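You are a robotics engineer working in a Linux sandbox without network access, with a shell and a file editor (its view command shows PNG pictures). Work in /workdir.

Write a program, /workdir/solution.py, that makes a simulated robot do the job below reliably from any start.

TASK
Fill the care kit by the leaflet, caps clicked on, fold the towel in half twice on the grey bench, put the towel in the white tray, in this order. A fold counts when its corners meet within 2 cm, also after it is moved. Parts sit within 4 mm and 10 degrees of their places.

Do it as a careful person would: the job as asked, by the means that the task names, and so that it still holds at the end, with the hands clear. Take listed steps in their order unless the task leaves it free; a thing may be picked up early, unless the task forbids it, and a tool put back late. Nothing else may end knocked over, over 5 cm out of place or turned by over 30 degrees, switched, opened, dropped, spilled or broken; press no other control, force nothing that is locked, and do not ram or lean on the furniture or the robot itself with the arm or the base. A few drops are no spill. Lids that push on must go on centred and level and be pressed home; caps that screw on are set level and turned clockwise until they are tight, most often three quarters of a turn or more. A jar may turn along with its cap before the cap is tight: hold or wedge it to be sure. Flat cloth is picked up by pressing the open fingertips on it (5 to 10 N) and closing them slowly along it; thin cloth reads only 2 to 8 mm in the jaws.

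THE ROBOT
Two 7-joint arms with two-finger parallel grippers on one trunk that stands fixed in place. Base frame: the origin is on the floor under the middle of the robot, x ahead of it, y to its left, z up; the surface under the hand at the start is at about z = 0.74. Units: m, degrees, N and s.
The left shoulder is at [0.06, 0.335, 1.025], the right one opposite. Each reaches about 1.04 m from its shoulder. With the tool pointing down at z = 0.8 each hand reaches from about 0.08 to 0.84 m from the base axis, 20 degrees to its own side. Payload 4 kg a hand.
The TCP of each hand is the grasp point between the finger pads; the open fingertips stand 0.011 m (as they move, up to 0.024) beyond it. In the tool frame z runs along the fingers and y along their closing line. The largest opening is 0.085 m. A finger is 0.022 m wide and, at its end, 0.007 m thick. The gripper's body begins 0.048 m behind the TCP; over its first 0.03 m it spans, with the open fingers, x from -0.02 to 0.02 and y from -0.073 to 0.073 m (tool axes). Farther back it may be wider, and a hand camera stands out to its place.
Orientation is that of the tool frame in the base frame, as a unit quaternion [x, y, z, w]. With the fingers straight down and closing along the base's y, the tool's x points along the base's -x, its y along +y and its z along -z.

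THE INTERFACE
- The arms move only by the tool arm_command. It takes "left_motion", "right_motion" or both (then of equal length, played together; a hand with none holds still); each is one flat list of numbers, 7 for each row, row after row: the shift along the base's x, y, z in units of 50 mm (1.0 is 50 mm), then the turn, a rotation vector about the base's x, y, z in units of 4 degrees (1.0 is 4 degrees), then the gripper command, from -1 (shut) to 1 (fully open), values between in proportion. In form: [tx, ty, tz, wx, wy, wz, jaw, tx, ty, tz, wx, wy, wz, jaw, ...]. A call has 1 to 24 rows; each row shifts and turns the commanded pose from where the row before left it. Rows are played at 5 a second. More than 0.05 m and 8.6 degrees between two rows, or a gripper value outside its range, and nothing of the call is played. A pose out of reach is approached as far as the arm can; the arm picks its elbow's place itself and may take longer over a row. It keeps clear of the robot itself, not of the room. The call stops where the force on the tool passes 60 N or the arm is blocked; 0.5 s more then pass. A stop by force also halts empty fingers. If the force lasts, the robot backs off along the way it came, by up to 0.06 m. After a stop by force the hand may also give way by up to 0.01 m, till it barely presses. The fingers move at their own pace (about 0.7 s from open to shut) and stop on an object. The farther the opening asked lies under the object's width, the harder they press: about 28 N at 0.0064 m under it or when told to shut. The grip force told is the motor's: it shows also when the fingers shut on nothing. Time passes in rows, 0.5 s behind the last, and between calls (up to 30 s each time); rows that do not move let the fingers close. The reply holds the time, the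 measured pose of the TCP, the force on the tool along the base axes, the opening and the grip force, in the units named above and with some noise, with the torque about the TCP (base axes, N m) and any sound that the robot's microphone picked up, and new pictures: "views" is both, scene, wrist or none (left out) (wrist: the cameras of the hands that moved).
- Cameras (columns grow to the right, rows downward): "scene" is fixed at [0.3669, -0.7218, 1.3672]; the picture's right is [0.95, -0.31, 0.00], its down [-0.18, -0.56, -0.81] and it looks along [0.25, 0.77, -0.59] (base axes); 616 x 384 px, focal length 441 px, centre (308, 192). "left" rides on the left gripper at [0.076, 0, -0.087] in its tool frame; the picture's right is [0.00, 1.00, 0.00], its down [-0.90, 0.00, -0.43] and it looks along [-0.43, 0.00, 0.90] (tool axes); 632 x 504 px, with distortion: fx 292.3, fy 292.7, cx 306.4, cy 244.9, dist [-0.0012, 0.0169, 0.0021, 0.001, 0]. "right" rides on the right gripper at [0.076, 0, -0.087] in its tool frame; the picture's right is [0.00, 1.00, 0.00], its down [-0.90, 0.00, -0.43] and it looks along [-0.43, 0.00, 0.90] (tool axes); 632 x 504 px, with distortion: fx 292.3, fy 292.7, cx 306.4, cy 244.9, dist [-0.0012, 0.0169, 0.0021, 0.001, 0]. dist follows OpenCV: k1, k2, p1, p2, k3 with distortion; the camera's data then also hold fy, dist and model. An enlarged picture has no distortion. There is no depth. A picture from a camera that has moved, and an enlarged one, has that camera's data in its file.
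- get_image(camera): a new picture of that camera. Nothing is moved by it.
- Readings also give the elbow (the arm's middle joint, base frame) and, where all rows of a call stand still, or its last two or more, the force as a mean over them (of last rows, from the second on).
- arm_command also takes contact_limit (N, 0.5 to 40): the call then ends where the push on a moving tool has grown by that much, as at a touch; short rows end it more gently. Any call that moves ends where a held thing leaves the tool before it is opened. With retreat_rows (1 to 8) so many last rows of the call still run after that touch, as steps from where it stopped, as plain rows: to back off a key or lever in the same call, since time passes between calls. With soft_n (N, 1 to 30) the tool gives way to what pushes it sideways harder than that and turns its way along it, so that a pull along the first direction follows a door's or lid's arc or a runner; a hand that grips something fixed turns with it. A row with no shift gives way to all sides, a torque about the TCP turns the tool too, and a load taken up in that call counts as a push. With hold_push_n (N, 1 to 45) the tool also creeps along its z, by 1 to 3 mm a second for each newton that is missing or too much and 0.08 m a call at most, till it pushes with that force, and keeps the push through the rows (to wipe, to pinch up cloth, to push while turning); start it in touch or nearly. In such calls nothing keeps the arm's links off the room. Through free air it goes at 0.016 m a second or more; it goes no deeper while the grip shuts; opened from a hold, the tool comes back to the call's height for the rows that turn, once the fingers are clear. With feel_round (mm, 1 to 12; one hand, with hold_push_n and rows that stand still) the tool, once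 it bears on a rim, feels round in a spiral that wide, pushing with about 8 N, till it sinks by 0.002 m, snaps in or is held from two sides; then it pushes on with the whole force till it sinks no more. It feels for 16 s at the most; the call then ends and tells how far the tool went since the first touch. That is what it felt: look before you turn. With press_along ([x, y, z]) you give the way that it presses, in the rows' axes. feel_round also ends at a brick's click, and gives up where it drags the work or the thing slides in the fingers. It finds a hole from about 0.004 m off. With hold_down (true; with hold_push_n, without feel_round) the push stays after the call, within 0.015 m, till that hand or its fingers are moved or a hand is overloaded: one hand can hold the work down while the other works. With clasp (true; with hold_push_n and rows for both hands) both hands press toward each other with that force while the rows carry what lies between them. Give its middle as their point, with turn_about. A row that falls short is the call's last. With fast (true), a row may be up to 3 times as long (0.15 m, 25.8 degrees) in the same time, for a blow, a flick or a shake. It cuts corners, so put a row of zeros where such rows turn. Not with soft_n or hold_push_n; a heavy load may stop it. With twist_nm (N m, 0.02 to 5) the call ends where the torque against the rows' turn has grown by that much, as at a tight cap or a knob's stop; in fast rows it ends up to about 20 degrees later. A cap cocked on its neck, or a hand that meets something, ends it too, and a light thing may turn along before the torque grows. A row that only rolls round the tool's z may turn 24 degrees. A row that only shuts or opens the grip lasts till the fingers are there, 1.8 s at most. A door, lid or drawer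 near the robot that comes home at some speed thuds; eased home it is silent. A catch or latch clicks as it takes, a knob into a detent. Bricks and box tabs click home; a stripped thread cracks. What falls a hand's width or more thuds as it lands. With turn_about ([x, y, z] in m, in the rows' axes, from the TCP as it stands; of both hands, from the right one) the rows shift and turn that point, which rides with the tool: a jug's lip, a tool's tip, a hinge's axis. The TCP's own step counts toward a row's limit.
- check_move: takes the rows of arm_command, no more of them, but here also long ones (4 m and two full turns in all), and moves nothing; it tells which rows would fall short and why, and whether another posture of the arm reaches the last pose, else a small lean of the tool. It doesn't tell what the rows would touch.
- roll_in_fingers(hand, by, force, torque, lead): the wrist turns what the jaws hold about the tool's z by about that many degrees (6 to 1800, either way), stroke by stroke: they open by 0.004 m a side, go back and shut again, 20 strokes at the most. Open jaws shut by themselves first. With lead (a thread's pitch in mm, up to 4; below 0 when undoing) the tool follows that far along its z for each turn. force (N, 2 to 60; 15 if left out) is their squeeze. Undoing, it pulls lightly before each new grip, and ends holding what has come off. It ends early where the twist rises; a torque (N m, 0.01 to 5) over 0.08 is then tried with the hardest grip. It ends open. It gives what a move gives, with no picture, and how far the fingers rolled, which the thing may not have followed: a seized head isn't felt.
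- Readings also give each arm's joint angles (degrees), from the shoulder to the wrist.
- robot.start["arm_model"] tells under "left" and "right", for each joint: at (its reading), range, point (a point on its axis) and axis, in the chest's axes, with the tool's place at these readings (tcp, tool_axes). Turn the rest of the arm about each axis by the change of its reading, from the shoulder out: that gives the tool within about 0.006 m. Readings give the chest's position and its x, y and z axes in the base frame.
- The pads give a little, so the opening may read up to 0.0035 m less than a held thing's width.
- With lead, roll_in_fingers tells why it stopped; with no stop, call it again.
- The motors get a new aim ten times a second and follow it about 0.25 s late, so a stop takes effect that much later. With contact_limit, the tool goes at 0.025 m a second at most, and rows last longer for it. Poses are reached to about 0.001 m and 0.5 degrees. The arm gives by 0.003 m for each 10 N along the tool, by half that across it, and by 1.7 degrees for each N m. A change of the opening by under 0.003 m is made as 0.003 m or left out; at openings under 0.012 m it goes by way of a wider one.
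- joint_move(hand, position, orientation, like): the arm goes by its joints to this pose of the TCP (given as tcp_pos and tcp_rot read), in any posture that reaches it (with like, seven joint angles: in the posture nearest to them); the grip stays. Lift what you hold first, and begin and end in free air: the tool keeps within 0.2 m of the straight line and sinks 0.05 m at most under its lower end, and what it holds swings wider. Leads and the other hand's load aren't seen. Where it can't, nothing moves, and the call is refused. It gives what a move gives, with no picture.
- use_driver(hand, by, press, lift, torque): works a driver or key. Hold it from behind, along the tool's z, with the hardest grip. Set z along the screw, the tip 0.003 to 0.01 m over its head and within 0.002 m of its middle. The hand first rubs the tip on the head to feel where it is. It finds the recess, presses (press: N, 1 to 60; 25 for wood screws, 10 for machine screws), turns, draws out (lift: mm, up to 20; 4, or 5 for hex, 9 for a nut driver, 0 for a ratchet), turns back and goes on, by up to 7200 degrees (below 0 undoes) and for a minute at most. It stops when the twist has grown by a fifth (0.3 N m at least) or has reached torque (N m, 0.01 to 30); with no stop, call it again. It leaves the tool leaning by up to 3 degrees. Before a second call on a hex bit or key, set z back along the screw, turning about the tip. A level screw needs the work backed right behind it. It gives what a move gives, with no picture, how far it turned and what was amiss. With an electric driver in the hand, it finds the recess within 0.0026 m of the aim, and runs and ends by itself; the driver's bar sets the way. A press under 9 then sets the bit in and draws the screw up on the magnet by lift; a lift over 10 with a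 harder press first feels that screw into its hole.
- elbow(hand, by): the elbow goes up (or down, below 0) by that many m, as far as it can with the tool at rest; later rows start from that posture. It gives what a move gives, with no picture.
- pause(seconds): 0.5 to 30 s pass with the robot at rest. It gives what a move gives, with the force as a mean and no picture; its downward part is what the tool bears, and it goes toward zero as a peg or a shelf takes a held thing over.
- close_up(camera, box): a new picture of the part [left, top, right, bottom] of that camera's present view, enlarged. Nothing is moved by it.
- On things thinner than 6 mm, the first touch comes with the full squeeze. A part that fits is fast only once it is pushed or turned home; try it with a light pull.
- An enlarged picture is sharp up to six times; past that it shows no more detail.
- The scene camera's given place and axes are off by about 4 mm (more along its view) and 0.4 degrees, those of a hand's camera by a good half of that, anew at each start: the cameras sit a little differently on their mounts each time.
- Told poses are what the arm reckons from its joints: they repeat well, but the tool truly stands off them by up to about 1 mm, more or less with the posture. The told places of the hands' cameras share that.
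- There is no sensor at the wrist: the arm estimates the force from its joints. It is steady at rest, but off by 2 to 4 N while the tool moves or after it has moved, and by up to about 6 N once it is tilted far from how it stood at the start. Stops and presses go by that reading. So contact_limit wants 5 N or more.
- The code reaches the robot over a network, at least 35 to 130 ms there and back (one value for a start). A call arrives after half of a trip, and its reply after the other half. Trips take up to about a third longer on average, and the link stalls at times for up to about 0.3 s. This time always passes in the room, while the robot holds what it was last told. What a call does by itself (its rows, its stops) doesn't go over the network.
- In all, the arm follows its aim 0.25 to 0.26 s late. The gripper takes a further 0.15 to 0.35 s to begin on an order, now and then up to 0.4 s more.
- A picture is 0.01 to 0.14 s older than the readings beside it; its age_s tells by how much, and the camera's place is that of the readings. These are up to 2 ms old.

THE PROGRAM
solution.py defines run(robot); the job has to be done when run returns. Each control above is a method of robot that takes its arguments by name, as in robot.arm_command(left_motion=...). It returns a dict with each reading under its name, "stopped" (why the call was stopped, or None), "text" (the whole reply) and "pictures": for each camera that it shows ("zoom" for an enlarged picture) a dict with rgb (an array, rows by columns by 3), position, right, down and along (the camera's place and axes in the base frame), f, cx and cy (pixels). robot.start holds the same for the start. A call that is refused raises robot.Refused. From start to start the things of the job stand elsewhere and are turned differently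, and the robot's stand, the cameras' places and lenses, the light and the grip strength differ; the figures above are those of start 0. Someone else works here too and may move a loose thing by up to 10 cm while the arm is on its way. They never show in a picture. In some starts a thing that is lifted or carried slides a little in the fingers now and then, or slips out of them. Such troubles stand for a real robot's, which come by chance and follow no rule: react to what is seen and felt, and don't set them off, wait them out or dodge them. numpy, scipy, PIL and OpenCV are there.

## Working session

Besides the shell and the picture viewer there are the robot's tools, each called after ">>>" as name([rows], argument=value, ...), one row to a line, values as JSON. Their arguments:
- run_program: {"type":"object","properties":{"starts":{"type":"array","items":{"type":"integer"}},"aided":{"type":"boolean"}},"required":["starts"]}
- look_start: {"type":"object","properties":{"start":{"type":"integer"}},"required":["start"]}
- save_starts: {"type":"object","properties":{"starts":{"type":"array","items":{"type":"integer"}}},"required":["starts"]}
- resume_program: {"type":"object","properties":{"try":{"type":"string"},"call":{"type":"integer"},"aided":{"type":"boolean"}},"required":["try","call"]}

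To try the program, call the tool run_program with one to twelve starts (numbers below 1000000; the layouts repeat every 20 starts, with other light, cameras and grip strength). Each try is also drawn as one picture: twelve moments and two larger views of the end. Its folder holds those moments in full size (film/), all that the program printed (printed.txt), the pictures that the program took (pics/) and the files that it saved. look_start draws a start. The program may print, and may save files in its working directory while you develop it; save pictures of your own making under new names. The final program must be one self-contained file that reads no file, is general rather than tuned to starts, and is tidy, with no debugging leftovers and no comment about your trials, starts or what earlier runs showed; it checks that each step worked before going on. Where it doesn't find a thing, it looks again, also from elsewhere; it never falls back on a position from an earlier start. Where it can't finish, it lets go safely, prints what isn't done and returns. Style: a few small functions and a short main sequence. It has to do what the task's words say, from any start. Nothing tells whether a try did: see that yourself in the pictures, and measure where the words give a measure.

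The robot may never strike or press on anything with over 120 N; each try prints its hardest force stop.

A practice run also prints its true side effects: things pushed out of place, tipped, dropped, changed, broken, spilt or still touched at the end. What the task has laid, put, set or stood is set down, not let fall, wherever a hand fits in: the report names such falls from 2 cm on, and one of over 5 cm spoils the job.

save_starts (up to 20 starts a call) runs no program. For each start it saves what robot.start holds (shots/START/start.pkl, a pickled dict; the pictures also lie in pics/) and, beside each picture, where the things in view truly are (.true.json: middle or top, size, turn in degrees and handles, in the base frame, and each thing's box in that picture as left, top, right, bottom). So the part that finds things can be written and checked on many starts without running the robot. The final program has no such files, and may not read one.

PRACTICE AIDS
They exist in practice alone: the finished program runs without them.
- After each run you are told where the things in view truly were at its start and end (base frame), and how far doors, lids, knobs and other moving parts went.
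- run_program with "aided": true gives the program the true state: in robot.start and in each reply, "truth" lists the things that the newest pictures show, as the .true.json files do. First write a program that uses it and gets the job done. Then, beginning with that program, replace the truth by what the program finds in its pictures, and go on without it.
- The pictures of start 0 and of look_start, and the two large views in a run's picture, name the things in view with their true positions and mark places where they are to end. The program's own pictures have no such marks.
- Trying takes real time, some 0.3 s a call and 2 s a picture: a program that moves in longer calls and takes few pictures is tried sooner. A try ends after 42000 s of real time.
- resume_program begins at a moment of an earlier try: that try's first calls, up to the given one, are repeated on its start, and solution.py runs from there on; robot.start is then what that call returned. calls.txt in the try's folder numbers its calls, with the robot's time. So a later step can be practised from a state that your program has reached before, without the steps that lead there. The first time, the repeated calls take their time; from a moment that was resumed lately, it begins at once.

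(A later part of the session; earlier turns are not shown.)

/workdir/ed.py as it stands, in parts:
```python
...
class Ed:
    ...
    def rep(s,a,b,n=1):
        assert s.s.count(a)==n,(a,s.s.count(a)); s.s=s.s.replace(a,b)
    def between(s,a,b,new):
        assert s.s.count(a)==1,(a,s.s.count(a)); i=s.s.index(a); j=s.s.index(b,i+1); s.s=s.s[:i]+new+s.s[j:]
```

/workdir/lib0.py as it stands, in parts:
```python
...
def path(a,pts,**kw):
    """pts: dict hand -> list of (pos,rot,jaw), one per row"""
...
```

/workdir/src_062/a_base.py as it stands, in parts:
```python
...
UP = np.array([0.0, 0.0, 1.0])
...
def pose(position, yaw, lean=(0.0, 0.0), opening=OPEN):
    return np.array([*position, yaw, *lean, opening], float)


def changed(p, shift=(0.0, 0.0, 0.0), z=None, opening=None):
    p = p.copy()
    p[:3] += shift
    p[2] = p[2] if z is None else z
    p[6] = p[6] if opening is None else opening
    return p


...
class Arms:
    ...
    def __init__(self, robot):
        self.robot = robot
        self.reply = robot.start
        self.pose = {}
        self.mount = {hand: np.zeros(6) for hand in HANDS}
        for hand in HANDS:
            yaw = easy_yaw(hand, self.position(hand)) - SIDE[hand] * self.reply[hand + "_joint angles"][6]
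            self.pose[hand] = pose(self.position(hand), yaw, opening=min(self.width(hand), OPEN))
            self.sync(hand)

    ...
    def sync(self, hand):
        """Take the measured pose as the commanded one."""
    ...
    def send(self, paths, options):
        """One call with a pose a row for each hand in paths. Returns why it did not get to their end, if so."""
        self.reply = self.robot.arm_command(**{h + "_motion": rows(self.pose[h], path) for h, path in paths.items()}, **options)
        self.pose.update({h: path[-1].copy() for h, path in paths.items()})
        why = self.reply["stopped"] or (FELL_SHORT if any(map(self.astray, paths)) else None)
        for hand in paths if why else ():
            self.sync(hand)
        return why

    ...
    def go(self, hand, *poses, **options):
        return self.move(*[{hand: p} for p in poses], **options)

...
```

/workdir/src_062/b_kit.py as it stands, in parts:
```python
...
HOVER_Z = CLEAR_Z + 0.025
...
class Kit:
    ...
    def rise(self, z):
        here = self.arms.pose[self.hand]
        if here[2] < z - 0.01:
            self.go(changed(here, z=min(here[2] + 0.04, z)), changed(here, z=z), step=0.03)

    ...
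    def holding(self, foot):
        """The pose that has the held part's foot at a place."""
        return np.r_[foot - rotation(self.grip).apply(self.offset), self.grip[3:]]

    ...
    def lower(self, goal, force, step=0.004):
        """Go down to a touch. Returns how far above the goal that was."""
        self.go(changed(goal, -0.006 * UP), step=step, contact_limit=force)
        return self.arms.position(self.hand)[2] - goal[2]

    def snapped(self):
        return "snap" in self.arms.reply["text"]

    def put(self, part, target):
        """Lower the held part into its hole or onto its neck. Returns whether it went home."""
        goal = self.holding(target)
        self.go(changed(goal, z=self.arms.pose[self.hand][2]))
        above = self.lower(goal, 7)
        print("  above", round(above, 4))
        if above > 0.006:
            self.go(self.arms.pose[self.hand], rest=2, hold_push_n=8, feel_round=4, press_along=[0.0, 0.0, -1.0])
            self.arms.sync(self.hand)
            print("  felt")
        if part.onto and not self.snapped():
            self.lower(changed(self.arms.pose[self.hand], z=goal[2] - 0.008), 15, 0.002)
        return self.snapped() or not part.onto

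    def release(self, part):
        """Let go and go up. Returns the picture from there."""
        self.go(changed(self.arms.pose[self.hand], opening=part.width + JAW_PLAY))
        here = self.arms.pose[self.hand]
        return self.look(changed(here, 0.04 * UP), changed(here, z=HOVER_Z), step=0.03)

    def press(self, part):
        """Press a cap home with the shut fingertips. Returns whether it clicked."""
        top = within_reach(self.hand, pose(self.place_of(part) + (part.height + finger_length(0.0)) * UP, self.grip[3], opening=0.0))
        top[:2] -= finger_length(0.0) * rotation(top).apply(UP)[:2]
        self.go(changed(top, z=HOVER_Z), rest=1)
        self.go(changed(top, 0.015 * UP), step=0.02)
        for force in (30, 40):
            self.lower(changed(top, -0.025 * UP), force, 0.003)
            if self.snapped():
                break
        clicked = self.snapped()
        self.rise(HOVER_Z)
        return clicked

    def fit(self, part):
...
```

```bash
cd /workdir; cat dev.py
```

```text
import time, json, glob, os, sys, numpy as np, cv2
T0=time.time()
LOG=open('log.txt','a') if 'runs/' in os.getcwd() else sys.stdout
def log(*a):
    print(*a,file=LOG,flush=True)
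def truth(r,name,key='centre'):
    for x in r.get('truth') or []:
        if x['name']==name and key in x: return x
def note(self,tag):
    r=self.arms.reply; t=truth(r,'towel')
    log(f"{tag:10s} t{r['t']:.1f} real{time.time()-T0:.0f} stop={str(r['stopped'])[:40]}",*[f"|{h[0]} {np.round(r[h+'_tcp_pos'],3).tolist()} F{r[h+'_force']} w{r[h+'_gripper_width']*1000:.1f}" for h in('left','right')])
    if t: log('     ',(np.array(t['own_corners'])*1000-[0,0,740]).round().astype(int).tolist(),t['lies_open'],t['top_z'])
def loadpic(f):
    d=json.load(open(f[:-4]+'.json')); d={k:(np.array(v) if isinstance(v,list) else v) for k,v in d.items()}
    d['rgb']=cv2.imread(f)[:,:,::-1].copy(); return d
def start_no():
    return int(os.getcwd().split('start')[-1])
BENCH={0:(.748,-.236),1:(.648,-.286),2:(.698,-.336),3:(.748,-.336),4:(.698,-.286),5:(.598,-.336),6:(.748,-.186),7:(.798,-.386),8:(.598,-.336),9:(.748,-.236),10:(.598,-.386),11:(.598,-.386),12:(.598,-.336),13:(.698,-.336),14:(.698,-.286),15:(.648,-.336),16:(.748,-.336),17:(.748,-.236),18:(.648,-.186),19:(.648,-.286)}
def install(sol):
    sol.print=log
    if hasattr(sol,'Towel'): sol.Towel.note=note
    if hasattr(sol,'Kit'): sol.Kit.note=kitnote
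    play=sol.Arms.play
    def p(self,paths,**o):
        why=play(self,paths,**o)
        if why and 'as was asked' not in why:
            log('!!',why,{h:np.round(v[-1],3).tolist() for h,v in paths.items()}); (lambda *a: None)('!!',[l for l in self.reply['text'].split('\n') if not any(k in l for k in('chest','torque','elbow:','grip','tcp_rot'))])
        return why
    sol.Arms.play=p
def watch(robot,arms):
    """log every call with a sound, and things that moved while not held (aided only)"""
    TR={t['name']:t for t in robot.start.get('truth') or [] if 'centre' in t}; HELD={}
    cmd=robot.arm_command; JL=open('joints.jsonl','a')
    def arm_command(**k):
        r=cmd(**k)
        JL.write(json.dumps({'t':r['t'],'stop':r['stopped'],'opt':{a:b for a,b in k.items() if 'motion' not in a},'rows':max(len(v) for a,v in k.items() if 'motion' in a)//7,**{h:{'p':r[h+'_tcp_pos'],'q':r[h+'_tcp_rot'],'j':r[h+'_joint angles'],'e':r[h+'_elbow'],'f':r[h+'_force'],'w':r[h+'_gripper_width']} for h in('left','right') if h+'_motion' in k},'text':r['text'].split('\n')[:2]})+'\n'); JL.flush()
        snd=[l for l in r['text'].split('\n') if 'heard' in l]
        if snd: log('   ',snd,r['t'])
        for t in r.get('truth') or []:
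            if 'centre' not in t or t['name']=='towel': continue
            old=TR.get(t['name']); TR[t['name']]=t; n=t['name']
            rel=np.subtract(t['centre'],r['right_tcp_pos'])
            if np.linalg.norm(rel[:2])<0.012 and r['right_grip_force']>8: TR[n]=None
            elif old and np.linalg.norm(np.subtract(old['centre'],t['centre']))>0.003: log('  MOVED',n,old['centre'],t['centre'],old['yaw'],t['yaw'],t['tilt'],'t',r['t'],'tcp',r['right_tcp_pos'])
        return r
    robot.arm_command=arm_command

def kitnote(self,part,shift):
    import kd; sol=sys.modules[type(self).__module__]
    r=self.arms.reply; a=truth(r,kd.NAMES[part.name])
    if not a: return
    if part.onto: b=np.array(truth(r,kd.NAMES[part.onto])['centre'][:2])
    else: return log('  true tilt',a['tilt'])
    R=sol.rotation(self.arms.pose['right']).inv()
    log('  aimerr',(R.apply(sol.at_height(shift[:2]-(b-a['centre'][:2]),0.))*1000).round(1)[:2].tolist(),a['tilt'])

PICS={}
def count_pics(robot):
    """keep the newest truth, so that pictures can be paired with it"""
    for name in('arm_command','get_image','close_up'):
        def wrap(f):
            def g(**k):
                r=f(**k)
                if r.get('pictures'): PICS.update(r['pictures']); PICS['truth']=truth(r,'towel') or PICS.get('truth')
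                return r
            return g
        setattr(robot,name,wrap(getattr(robot,name)))
def snap(arms,tag,hand,corner,out):
    import pickle
    n=len(glob.glob('snap_*.pkl'))
    pickle.dump(dict(tag=tag,hand=hand,corner=corner,out=out,wide=PICS[hand],zoom=PICS['zoom'],truth=truth(arms.reply,'towel')),open(f'snap_{n:02d}.pkl','wb'))
```

```bash
cd /workdir; tail -50 runs/062_start281/log.txt | cut -c1-220
```

```text
  true tilt 1
  above -0.0003
  tray [ 0.4 -0.1 -0.1] 0.79
  see grease pot 0.66 0.62
purple cap
  grip [0.0089, 143.2868, 0.0]
  see purple cap 0.64 0.73
  see purple cap 0.6 0.84
  route [0.028, 0.07]
  see purple cap 0.38 0.96
  tray [-0.2  0.2 -0.1] 0.81
  see brush 0.32 0.17
  aim [[-0.0, 0.5, -0.0], [-0.9, -0.8, 0.0]]
  aimerr [-0.8, 0.1] 1
    ['heard: snap'] 190.1
  above 0.0067
  felt
  tray [-0.5 -0.5  0.1] 0.86
  see purple cap 0.37 0.86
survey [0.5344, -0.3731, 360.4348] [ 1.  -0.5 -0.7 -1.6  4.2 -2.6] 0.94
  found orange lid [0.486, 0.109, 0.004]
  found purple cap [0.084, 0.067, 0.022]
  found green cap [0.493, 0.155, 0.016]
  found blue cap [0.47, 0.042, 0.129]
purple cap
  grip [0.0037, 117.2955, 0.0]
  see purple cap 0.07 0.53
survey [0.5346, -0.3731, 0.485] [ 0.4 -0.6 -0.9 -2.5  6.3 -2.7] 0.94
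  found orange lid [0.489, 0.043, 0.057]
  found purple cap [0.091, 0.029, 0.026]
  found green cap [0.504, 0.12, 0.02]
  found blue cap [0.457, 0.061, 0.093]
purple cap
  grip [0.0021, 113.4667, 0.0]
  see purple cap 0.32 0.76
  see purple cap 0.17 0.49
survey [0.5345, -0.3729, 0.3731] [ 0.8 -0.8 -1.  -3.4  4.2 -1. ] 0.95
  found orange lid [0.485, 0.079, 0.041]
  found purple cap [0.109, 0.042, 0.03]
  found green cap [0.489, 0.024, 0.124]
  found blue cap [0.444, 0.03, 0.037]
purple cap
  grip [0.0033, 265.6137, 0.0]
  see purple cap 0.15 0.43
survey [0.5347, -0.3732, 0.4224] [ 0.7 -0.9 -0.6 -2.5  4.9 -1.7] 0.94
  found orange lid [0.487, 0.112, 0.067]
  found purple cap [0.095, 0.077, 0.019]
  found green cap [0.494, 0.117, 0.01]
  found blue cap [0.451, 0.23, 0.043]
Not done: fill the kit, fold the towel twice, put the towel in the tray (the purple cap is not in its place).
```

```bash
cd /workdir; cat runs/06[012]_*/log.txt | grep heard | sed 's/\] .*//' | sort | uniq -c; python3 - <<'E'
import json,glob,collections,re
c=collections.Counter()
for f in glob.glob('runs/06[012]_*/joints.jsonl'):
    for l in open(f):
        d=json.loads(l)
        if 'feel_round' in d['opt']: c[re.sub(r'[-0-9.]+','#',str(d['stop'])+' | '+' '.join(d['text']))[:260]]+=1
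for k,v in c.most_common(): print(v,k)
E
python3 - <<'E'
import glob,re,collections,numpy as np
d=collections.defaultdict(list)
for f in sorted(glob.glob('/workdir/runs/06[012]_*/log.txt')+glob.glob('/workdir/runs/059_*/log.txt')):
    part=None;snap=False
    for l in open(f):
        if re.match(r'^(mist bottle|blower|dropper|swab tube|brush|grease pot|purple cap|orange lid|green cap|blue cap)$',l.strip()): part=l.strip();snap=False
        if 'heard' in l and 'snap' in l: snap=True
        if l.startswith('  above'): d[part].append((round(float(l.split()[1])*1000,1),snap))
for k,v in d.items(): print(k,len(v),sorted(a for a,s in v if not s),'SNAP',sorted(a for a,s in v if s))
E
```

```text
    130     ['heard: snap'
20 stopped in row # (right hand): it sank and bears again, or is held from two sides; the commanded pose is now the measured one | t: # left_tcp_pos: [#, #, #]
13 None | t: # left_tcp_pos: [#, #, #]
mist bottle 48 [-0.9, -0.6, -0.6, -0.6, -0.5, -0.5, -0.5, -0.4, -0.4, -0.4, -0.3, -0.3, -0.3, -0.3, -0.3, -0.3, -0.2, -0.2, -0.2, -0.1, -0.1, -0.1, -0.1, -0.1, -0.1, -0.1, -0.1, 0.0, 0.0, 0.0, 0.0, 0.0, 0.0, 0.0, 0.0, 0.1, 0.1, 0.1, 0.1, 0.1, 0.1, 0.1, 0.1, 0.2, 0.2, 0.3, 0.6, 1.6] SNAP []
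blower 47 [-6.4, -1.2, -0.4, -0.3, -0.2, -0.2, -0.2, -0.2, -0.2, -0.2, -0.1, -0.1, -0.1, -0.1, -0.1, -0.1, -0.1, 0.0, 0.0, 0.0, 0.0, 0.0, 0.1, 0.1, 0.1, 0.1, 0.1, 0.1, 0.1, 0.1, 0.1, 0.2, 0.2, 0.2, 0.2, 0.2, 0.3, 0.3, 3.1, 7.0, 12.3, 12.6, 12.8, 12.9, 13.0, 13.4, 15.0] SNAP []
dropper 47 [-0.4, -0.4, -0.4, -0.4, -0.3, -0.3, -0.3, -0.3, -0.3, -0.2, -0.2, -0.2, -0.2, -0.2, -0.2, -0.2, -0.2, -0.2, -0.1, -0.1, -0.1, -0.1, -0.1, -0.1, -0.1, -0.1, -0.1, -0.1, 0.0, 0.0, 0.0, 0.0, 0.0, 0.0, 0.0, 0.1, 0.1, 0.1, 0.1, 0.1, 0.1, 0.2, 0.2, 0.2, 0.3, 0.3, 2.4] SNAP []
swab tube 47 [-1.6, -0.6, -0.5, -0.4, -0.4, -0.4, -0.4, -0.3, -0.3, -0.3, -0.3, -0.3, -0.2, -0.2, -0.2, -0.2, -0.2, -0.2, -0.2, -0.1, -0.1, -0.1, -0.1, -0.1, -0.1, -0.1, -0.1, -0.1, -0.1, -0.1, -0.1, -0.1, 0.0, 0.0, 0.0, 0.0, -0.0, 0.0, -0.0, 0.0, 0.0, 0.0, 0.1, 0.1, 0.1, 0.1, 0.1] SNAP []
brush 48 [-0.6, -0.4, -0.4, -0.4, -0.4, -0.4, -0.4, -0.4, -0.3, -0.3, -0.3, -0.3, -0.3, -0.3, -0.3, -0.3, -0.3, -0.2, -0.2, -0.2, -0.1, -0.1, -0.1, -0.1, -0.1, -0.1, -0.1, -0.1, 0.0, 0.0, 0.0, 0.0, 0.1, 0.1, 0.1, 0.1, 0.3, 12.6, 12.6, 13.2, 13.3, 13.3, 13.4, 13.5, 13.6, 13.8, 13.9, 14.4] SNAP []
grease pot 47 [-0.4, -0.4, -0.4, -0.3, -0.3, -0.3, -0.3, -0.3, -0.3, -0.2, -0.2, -0.2, -0.2, -0.2, -0.2, -0.2, -0.2, -0.2, -0.1, -0.1, -0.1, -0.1, -0.1, -0.1, -0.1, -0.1, -0.1, -0.1, 0.0, 0.0, 0.0, 0.0, 0.1, 0.1, 0.1, 0.1, 0.1, 0.1, 0.1, 0.1, 0.1, 0.2, 0.2, 0.2, 0.2, 12.9, 13.0] SNAP []
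purple cap 46 [0.9, 0.9, 1.0, 1.0, 1.1, 1.1, 1.1, 1.1, 1.1, 1.1, 1.1, 1.1, 1.1, 1.2, 1.2, 1.3, 1.3, 1.3, 1.3, 1.3, 1.3, 1.4, 1.4, 1.4, 1.4, 1.4, 1.4, 1.5, 5.1, 6.7, 7.0, 7.2, 7.2, 7.3, 7.3, 7.6, 7.6, 7.8, 7.9, 7.9, 7.9, 7.9, 7.9, 7.9, 8.2] SNAP [6.7]
orange lid 45 [0.8, 0.8, 0.8, 0.9, 0.9, 0.9, 1.0, 1.0, 1.0, 1.1, 1.1, 1.2, 1.2, 1.2, 1.2, 1.2, 1.3, 1.3, 1.3, 1.3, 1.3, 1.3, 1.3, 1.3, 1.3, 1.4, 1.4, 1.4, 1.4, 1.4, 1.4, 1.4, 1.5, 1.5, 1.5, 1.5, 1.5, 1.6, 1.6, 1.7, 1.7, 3.8, 5.7, 5.9, 6.1] SNAP []
green cap 44 [0.2, 0.6, 0.8, 0.8, 0.9, 0.9, 1.0, 1.0, 1.0, 1.0, 1.0, 1.0, 1.1, 1.1, 1.1, 1.1, 1.1, 1.2, 1.2, 1.2, 1.2, 1.2, 1.2, 1.2, 1.2, 1.3, 1.3, 1.3, 1.3, 1.3, 1.3, 1.3, 1.3, 1.3, 1.4, 1.4, 1.4, 1.4, 1.4, 1.4, 1.5, 1.5] SNAP [0.4, 0.9]
blue cap 44 [-0.3, 0.6, 0.8, 0.9, 1.0, 1.1, 1.1, 1.1, 1.1, 1.1, 1.2, 1.2, 1.2, 1.2, 1.3, 1.3, 1.3, 1.3, 1.3, 1.4, 1.4, 1.4, 1.4, 1.4, 1.4, 1.4, 1.4, 1.4, 1.5, 1.5, 1.5, 1.5, 1.5, 1.5, 1.6, 1.6, 1.6, 1.6, 1.6, 1.7, 8.1, 8.8, 9.0] SNAP [0.6]
```

```bash
cd /workdir; python3 - <<'E'
from ed import Ed
with Ed('src/a_base.py') as e:
    e.rep('''        self.pose = {}
        self.mount''','''        self.pose = {}
        self.snaps = 0
        self.mount''')
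    e.rep('''        self.pose.update({h: path[-1].copy() for h, path in paths.items()})
''','''        self.pose.update({h: path[-1].copy() for h, path in paths.items()})
        self.snaps += "snap" in self.reply["text"]
''')
with Ed('src/b_kit.py') as e:
    e.between('    def snapped(self):','    def release(self, part):','''    def put(self, part, target):
        """Lower the held part into its hole or onto its neck. Returns whether it went home."""
        arms, goal, snaps = self.arms, self.holding(target), self.arms.snaps
        self.go(changed(goal, z=arms.pose[self.hand][2]))
        above = self.lower(goal, 7)
        print("  above", round(above, 4))
        if above > 0.006 and arms.snaps == snaps:
            self.go(arms.pose[self.hand], rest=2, hold_push_n=8, feel_round=4, press_along=[0.0, 0.0, -1.0])
            arms.sync(self.hand)
            print("  felt")
        if part.onto and arms.snaps == snaps:
            self.lower(changed(arms.pose[self.hand], z=goal[2] - 0.008), 15, 0.002)
        return arms.snaps > snaps or not part.onto

''')
    e.rep('''        for force in (30, 40):
            self.lower(changed(top, -0.025 * UP), force, 0.003)
            if self.snapped():
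                break
        clicked = self.snapped()
        self.rise(HOVER_Z)
        return clicked
''','''        snaps = self.arms.snaps
        for force in (30, 40):
            if self.arms.snaps == snaps:
                self.lower(changed(top, -0.025 * UP), force, 0.003)
        self.rise(HOVER_Z)
        return self.arms.snaps > snaps
''')
E
cat ed.py; grep -n "def put" -B3 -A18 src/b_kit.py | head -40; grep -n "print(\|note(\|checked" src/*.py | cut -c1-170
```

```text
"""tiny edit helper: with Ed(path) as e: e.rep(a,b); e.between(start,end,new)"""
class Ed:
    def __init__(s,p): s.p=p; s.s=open(p).read()
    def __enter__(s): return s
    def __exit__(s,t,*a):
        if t is None: open(s.p,'w').write(s.s)
    def rep(s,a,b,n=1):
        assert s.s.count(a)==n,(a,s.s.count(a)); s.s=s.s.replace(a,b)
    def between(s,a,b,new):
        assert s.s.count(a)==1,(a,s.s.count(a)); i=s.s.index(a); j=s.s.index(b,i+1); s.s=s.s[:i]+new+s.s[j:]
420-        self.go(changed(goal, -0.006 * UP), step=step, contact_limit=force)
421-        return self.arms.position(self.hand)[2] - goal[2]
422-
423:    def put(self, part, target):
424-        """Lower the held part into its hole or onto its neck. Returns whether it went home."""
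425-        arms, goal, snaps = self.arms, self.holding(target), self.arms.snaps
426-        self.go(changed(goal, z=arms.pose[self.hand][2]))
427-        above = self.lower(goal, 7)
428-        print("  above", round(above, 4))
429-        if above > 0.006 and arms.snaps == snaps:
430-            self.go(arms.pose[self.hand], rest=2, hold_push_n=8, feel_round=4, press_along=[0.0, 0.0, -1.0])
431-            arms.sync(self.hand)
432-            print("  felt")
433-        if part.onto and arms.snaps == snaps:
434-            self.lower(changed(arms.pose[self.hand], z=goal[2] - 0.008), 15, 0.002)
435-        return arms.snaps > snaps or not part.onto
436-
437-    def release(self, part):
438-        """Let go and go up. Returns the picture from there."""
439-        self.go(changed(self.arms.pose[self.hand], opening=part.width + JAW_PLAY))
440-        here = self.arms.pose[self.hand]
441-        return self.look(changed(here, 0.04 * UP), changed(here, z=HOVER_Z), step=0.03)
--
477-        self.placed[part.name] = np.r_[to_frame(self.tray, foot), foot[2]]
478-        return True
479-
480:    def put_down(self):
481-        """Set down what the hand may hold, and go up."""
482-        here = self.arms.pose[self.hand]
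483-        if self.arms.width(self.hand) > here[6] + 0.002:
484-            self.lower(changed(here, z=BENCH_Z + 0.025), 7)
485-            self.go(changed(self.arms.pose[self.hand], opening=self.arms.width(self.hand) + JAW_PLAY))
486-        self.rise(HOVER_Z)
487-
488-    def fill(self):
489-        self.survey()
490-        for part in PARTS:
491-            for _ in range(4):
492-                print(part.name)
493-                if part.name in self.loose and self.fit(part):
src/a_base.py:177:                print("   short", {h: ((self.pose[h] - path[-1])[:6] * [1000, 1000, 1000, 1, 1, 1]).round().tolist() for h, path in part.items()})
src/a_base.py:213:            self.checked = self.robot.check_move(**motions)["text"]
src/a_base.py:214:            return "short" not in self.checked
src/a_base.py:231:        print("untwist", hand, self.reply[hand + "_joint angles"])
src/a_base.py:236:            print("   now refused", why)
src/a_base.py:238:        print("   now", self.reply[hand + "_joint angles"], self.reply["t"])
src/b_kit.py:196:    print("  found", part.name, [round(float(f[0]), 3) for f in found])
src/b_kit.py:204:    print("  see", part.name, round(float(edges), 2), round(float(like[0]), 2))
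src/b_kit.py:298:                print("survey", tray.round(4).tolist(), (mount * 1000).round(1), round(share, 2))
src/b_kit.py:325:        print("  tray", ((tray - self.tray) * [1000, 1000, 1]).round(1), round(share, 2))
src/b_kit.py:364:        print("  grip", np.round(max(choices), 4).tolist())
src/b_kit.py:396:        print("  route", [round(float(p[2] - FLOOR_Z), 3) for p in route[1:3]])
src/b_kit.py:411:        print("  aim", (turn.inv().apply([seen - held, target - self.place_of(part)]) * 1000).round(1).tolist())
src/b_kit.py:412:        self.note(part, target - seen)
src/b_kit.py:415:    def note(self, part, shift):
src/b_kit.py:428:        print("  above", round(above, 4))
src/b_kit.py:432:            print("  felt")
src/b_kit.py:457:        """One try at bringing a part to its place, checked by eye."""
src/b_kit.py:492:                print(part.name)
src/c_towel.py:136:    print("   corner", [((t.place * 1000).round().tolist(), round(t.angle), round(float(t.quality), 2)) for t in found])
src/c_towel.py:217:    print("   neat", (sides * 1000).round().tolist(), round(area, 4), round(area / max(sides.prod(), 1e-6), 3))
src/d_fold.py:91:            print("bench", corner.round(4).tolist(), (mount * 1000).round(1), round(share, 2))
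src/d_fold.py:121:        self.note("find")
src/d_fold.py:210:        self.note("off")
src/d_fold.py:233:        self.note("slid")
src/d_fold.py:247:        self.note("under")
src/d_fold.py:250:        self.note("gripped")
src/d_fold.py:273:            print("   edge", round(x - end.place[0], 3), "overhang", round(y - self.left, 3), round(beside.max(initial=-9.0) - self.left, 3))
src/d_fold.py:287:            self.note("flank")
src/d_fold.py:295:        print("   flank", ((tip - place) * 1000).round().tolist(), round(miss * 1000, 1))
src/d_fold.py:296:        self.note("tip", tip)
src/d_fold.py:328:            self.note("rightgrip")
src/d_fold.py:359:            print("option", round(worth, 2), (centre * 1000).round().tolist(), round(angle), round(span, 3), hold.turn, ok)
src/d_fold.py:370:        self.note("lifted")
src/d_fold.py:375:        print("span", round(hold.span, 3))
src/d_fold.py:379:        self.note("drawn")
src/d_fold.py:393:        self.note("pressed")
src/d_fold.py:395:        self.note("shut")
src/d_fold.py:409:            self.note(f"look area {area:.4f}")
src/d_fold.py:412:            print([((t.place * 1000).round().tolist(), round(t.angle), round(float(t.quality), 2)) for t in found if t.angle < 125])
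src/d_fold.py:420:                print("SPOILT", trouble)
src/d_fold.py:431:        self.note("right off")
src/d_fold.py:436:        self.note("left off")
src/d_fold.py:440:        self.note("held")
src/d_fold.py:472:            self.note("arc")
src/d_fold.py:475:            self.note("near", seen)
src/d_fold.py:482:        self.note("landed")
src/d_fold.py:489:        self.note("FOLD1")
src/d_fold.py:496:            self.note("stack", near)
src/d_fold.py:499:        self.note("left off")
src/d_fold.py:505:        self.note("over")
src/d_fold.py:514:        self.note("FOLD2")
src/d_fold.py:529:        self.note("left off")
src/d_fold.py:543:            self.note("offered")
src/d_fold.py:547:            self.note("combed")
src/d_fold.py:549:            self.note("right off")
src/d_fold.py:552:                self.note("both")
src/d_fold.py:555:                self.note("passed")
src/d_fold.py:573:                    print("way", round(angle), upright)
src/d_fold.py:581:        self.note("overtray")
src/d_fold.py:583:        self.note("laid")
src/d_fold.py:593:        self.note("END")
src/e_main.py:20:            print("Beginning anew:", trouble)
src/e_main.py:33:        print(f"Not done: {', '.join(undone)} ({why}).")
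```

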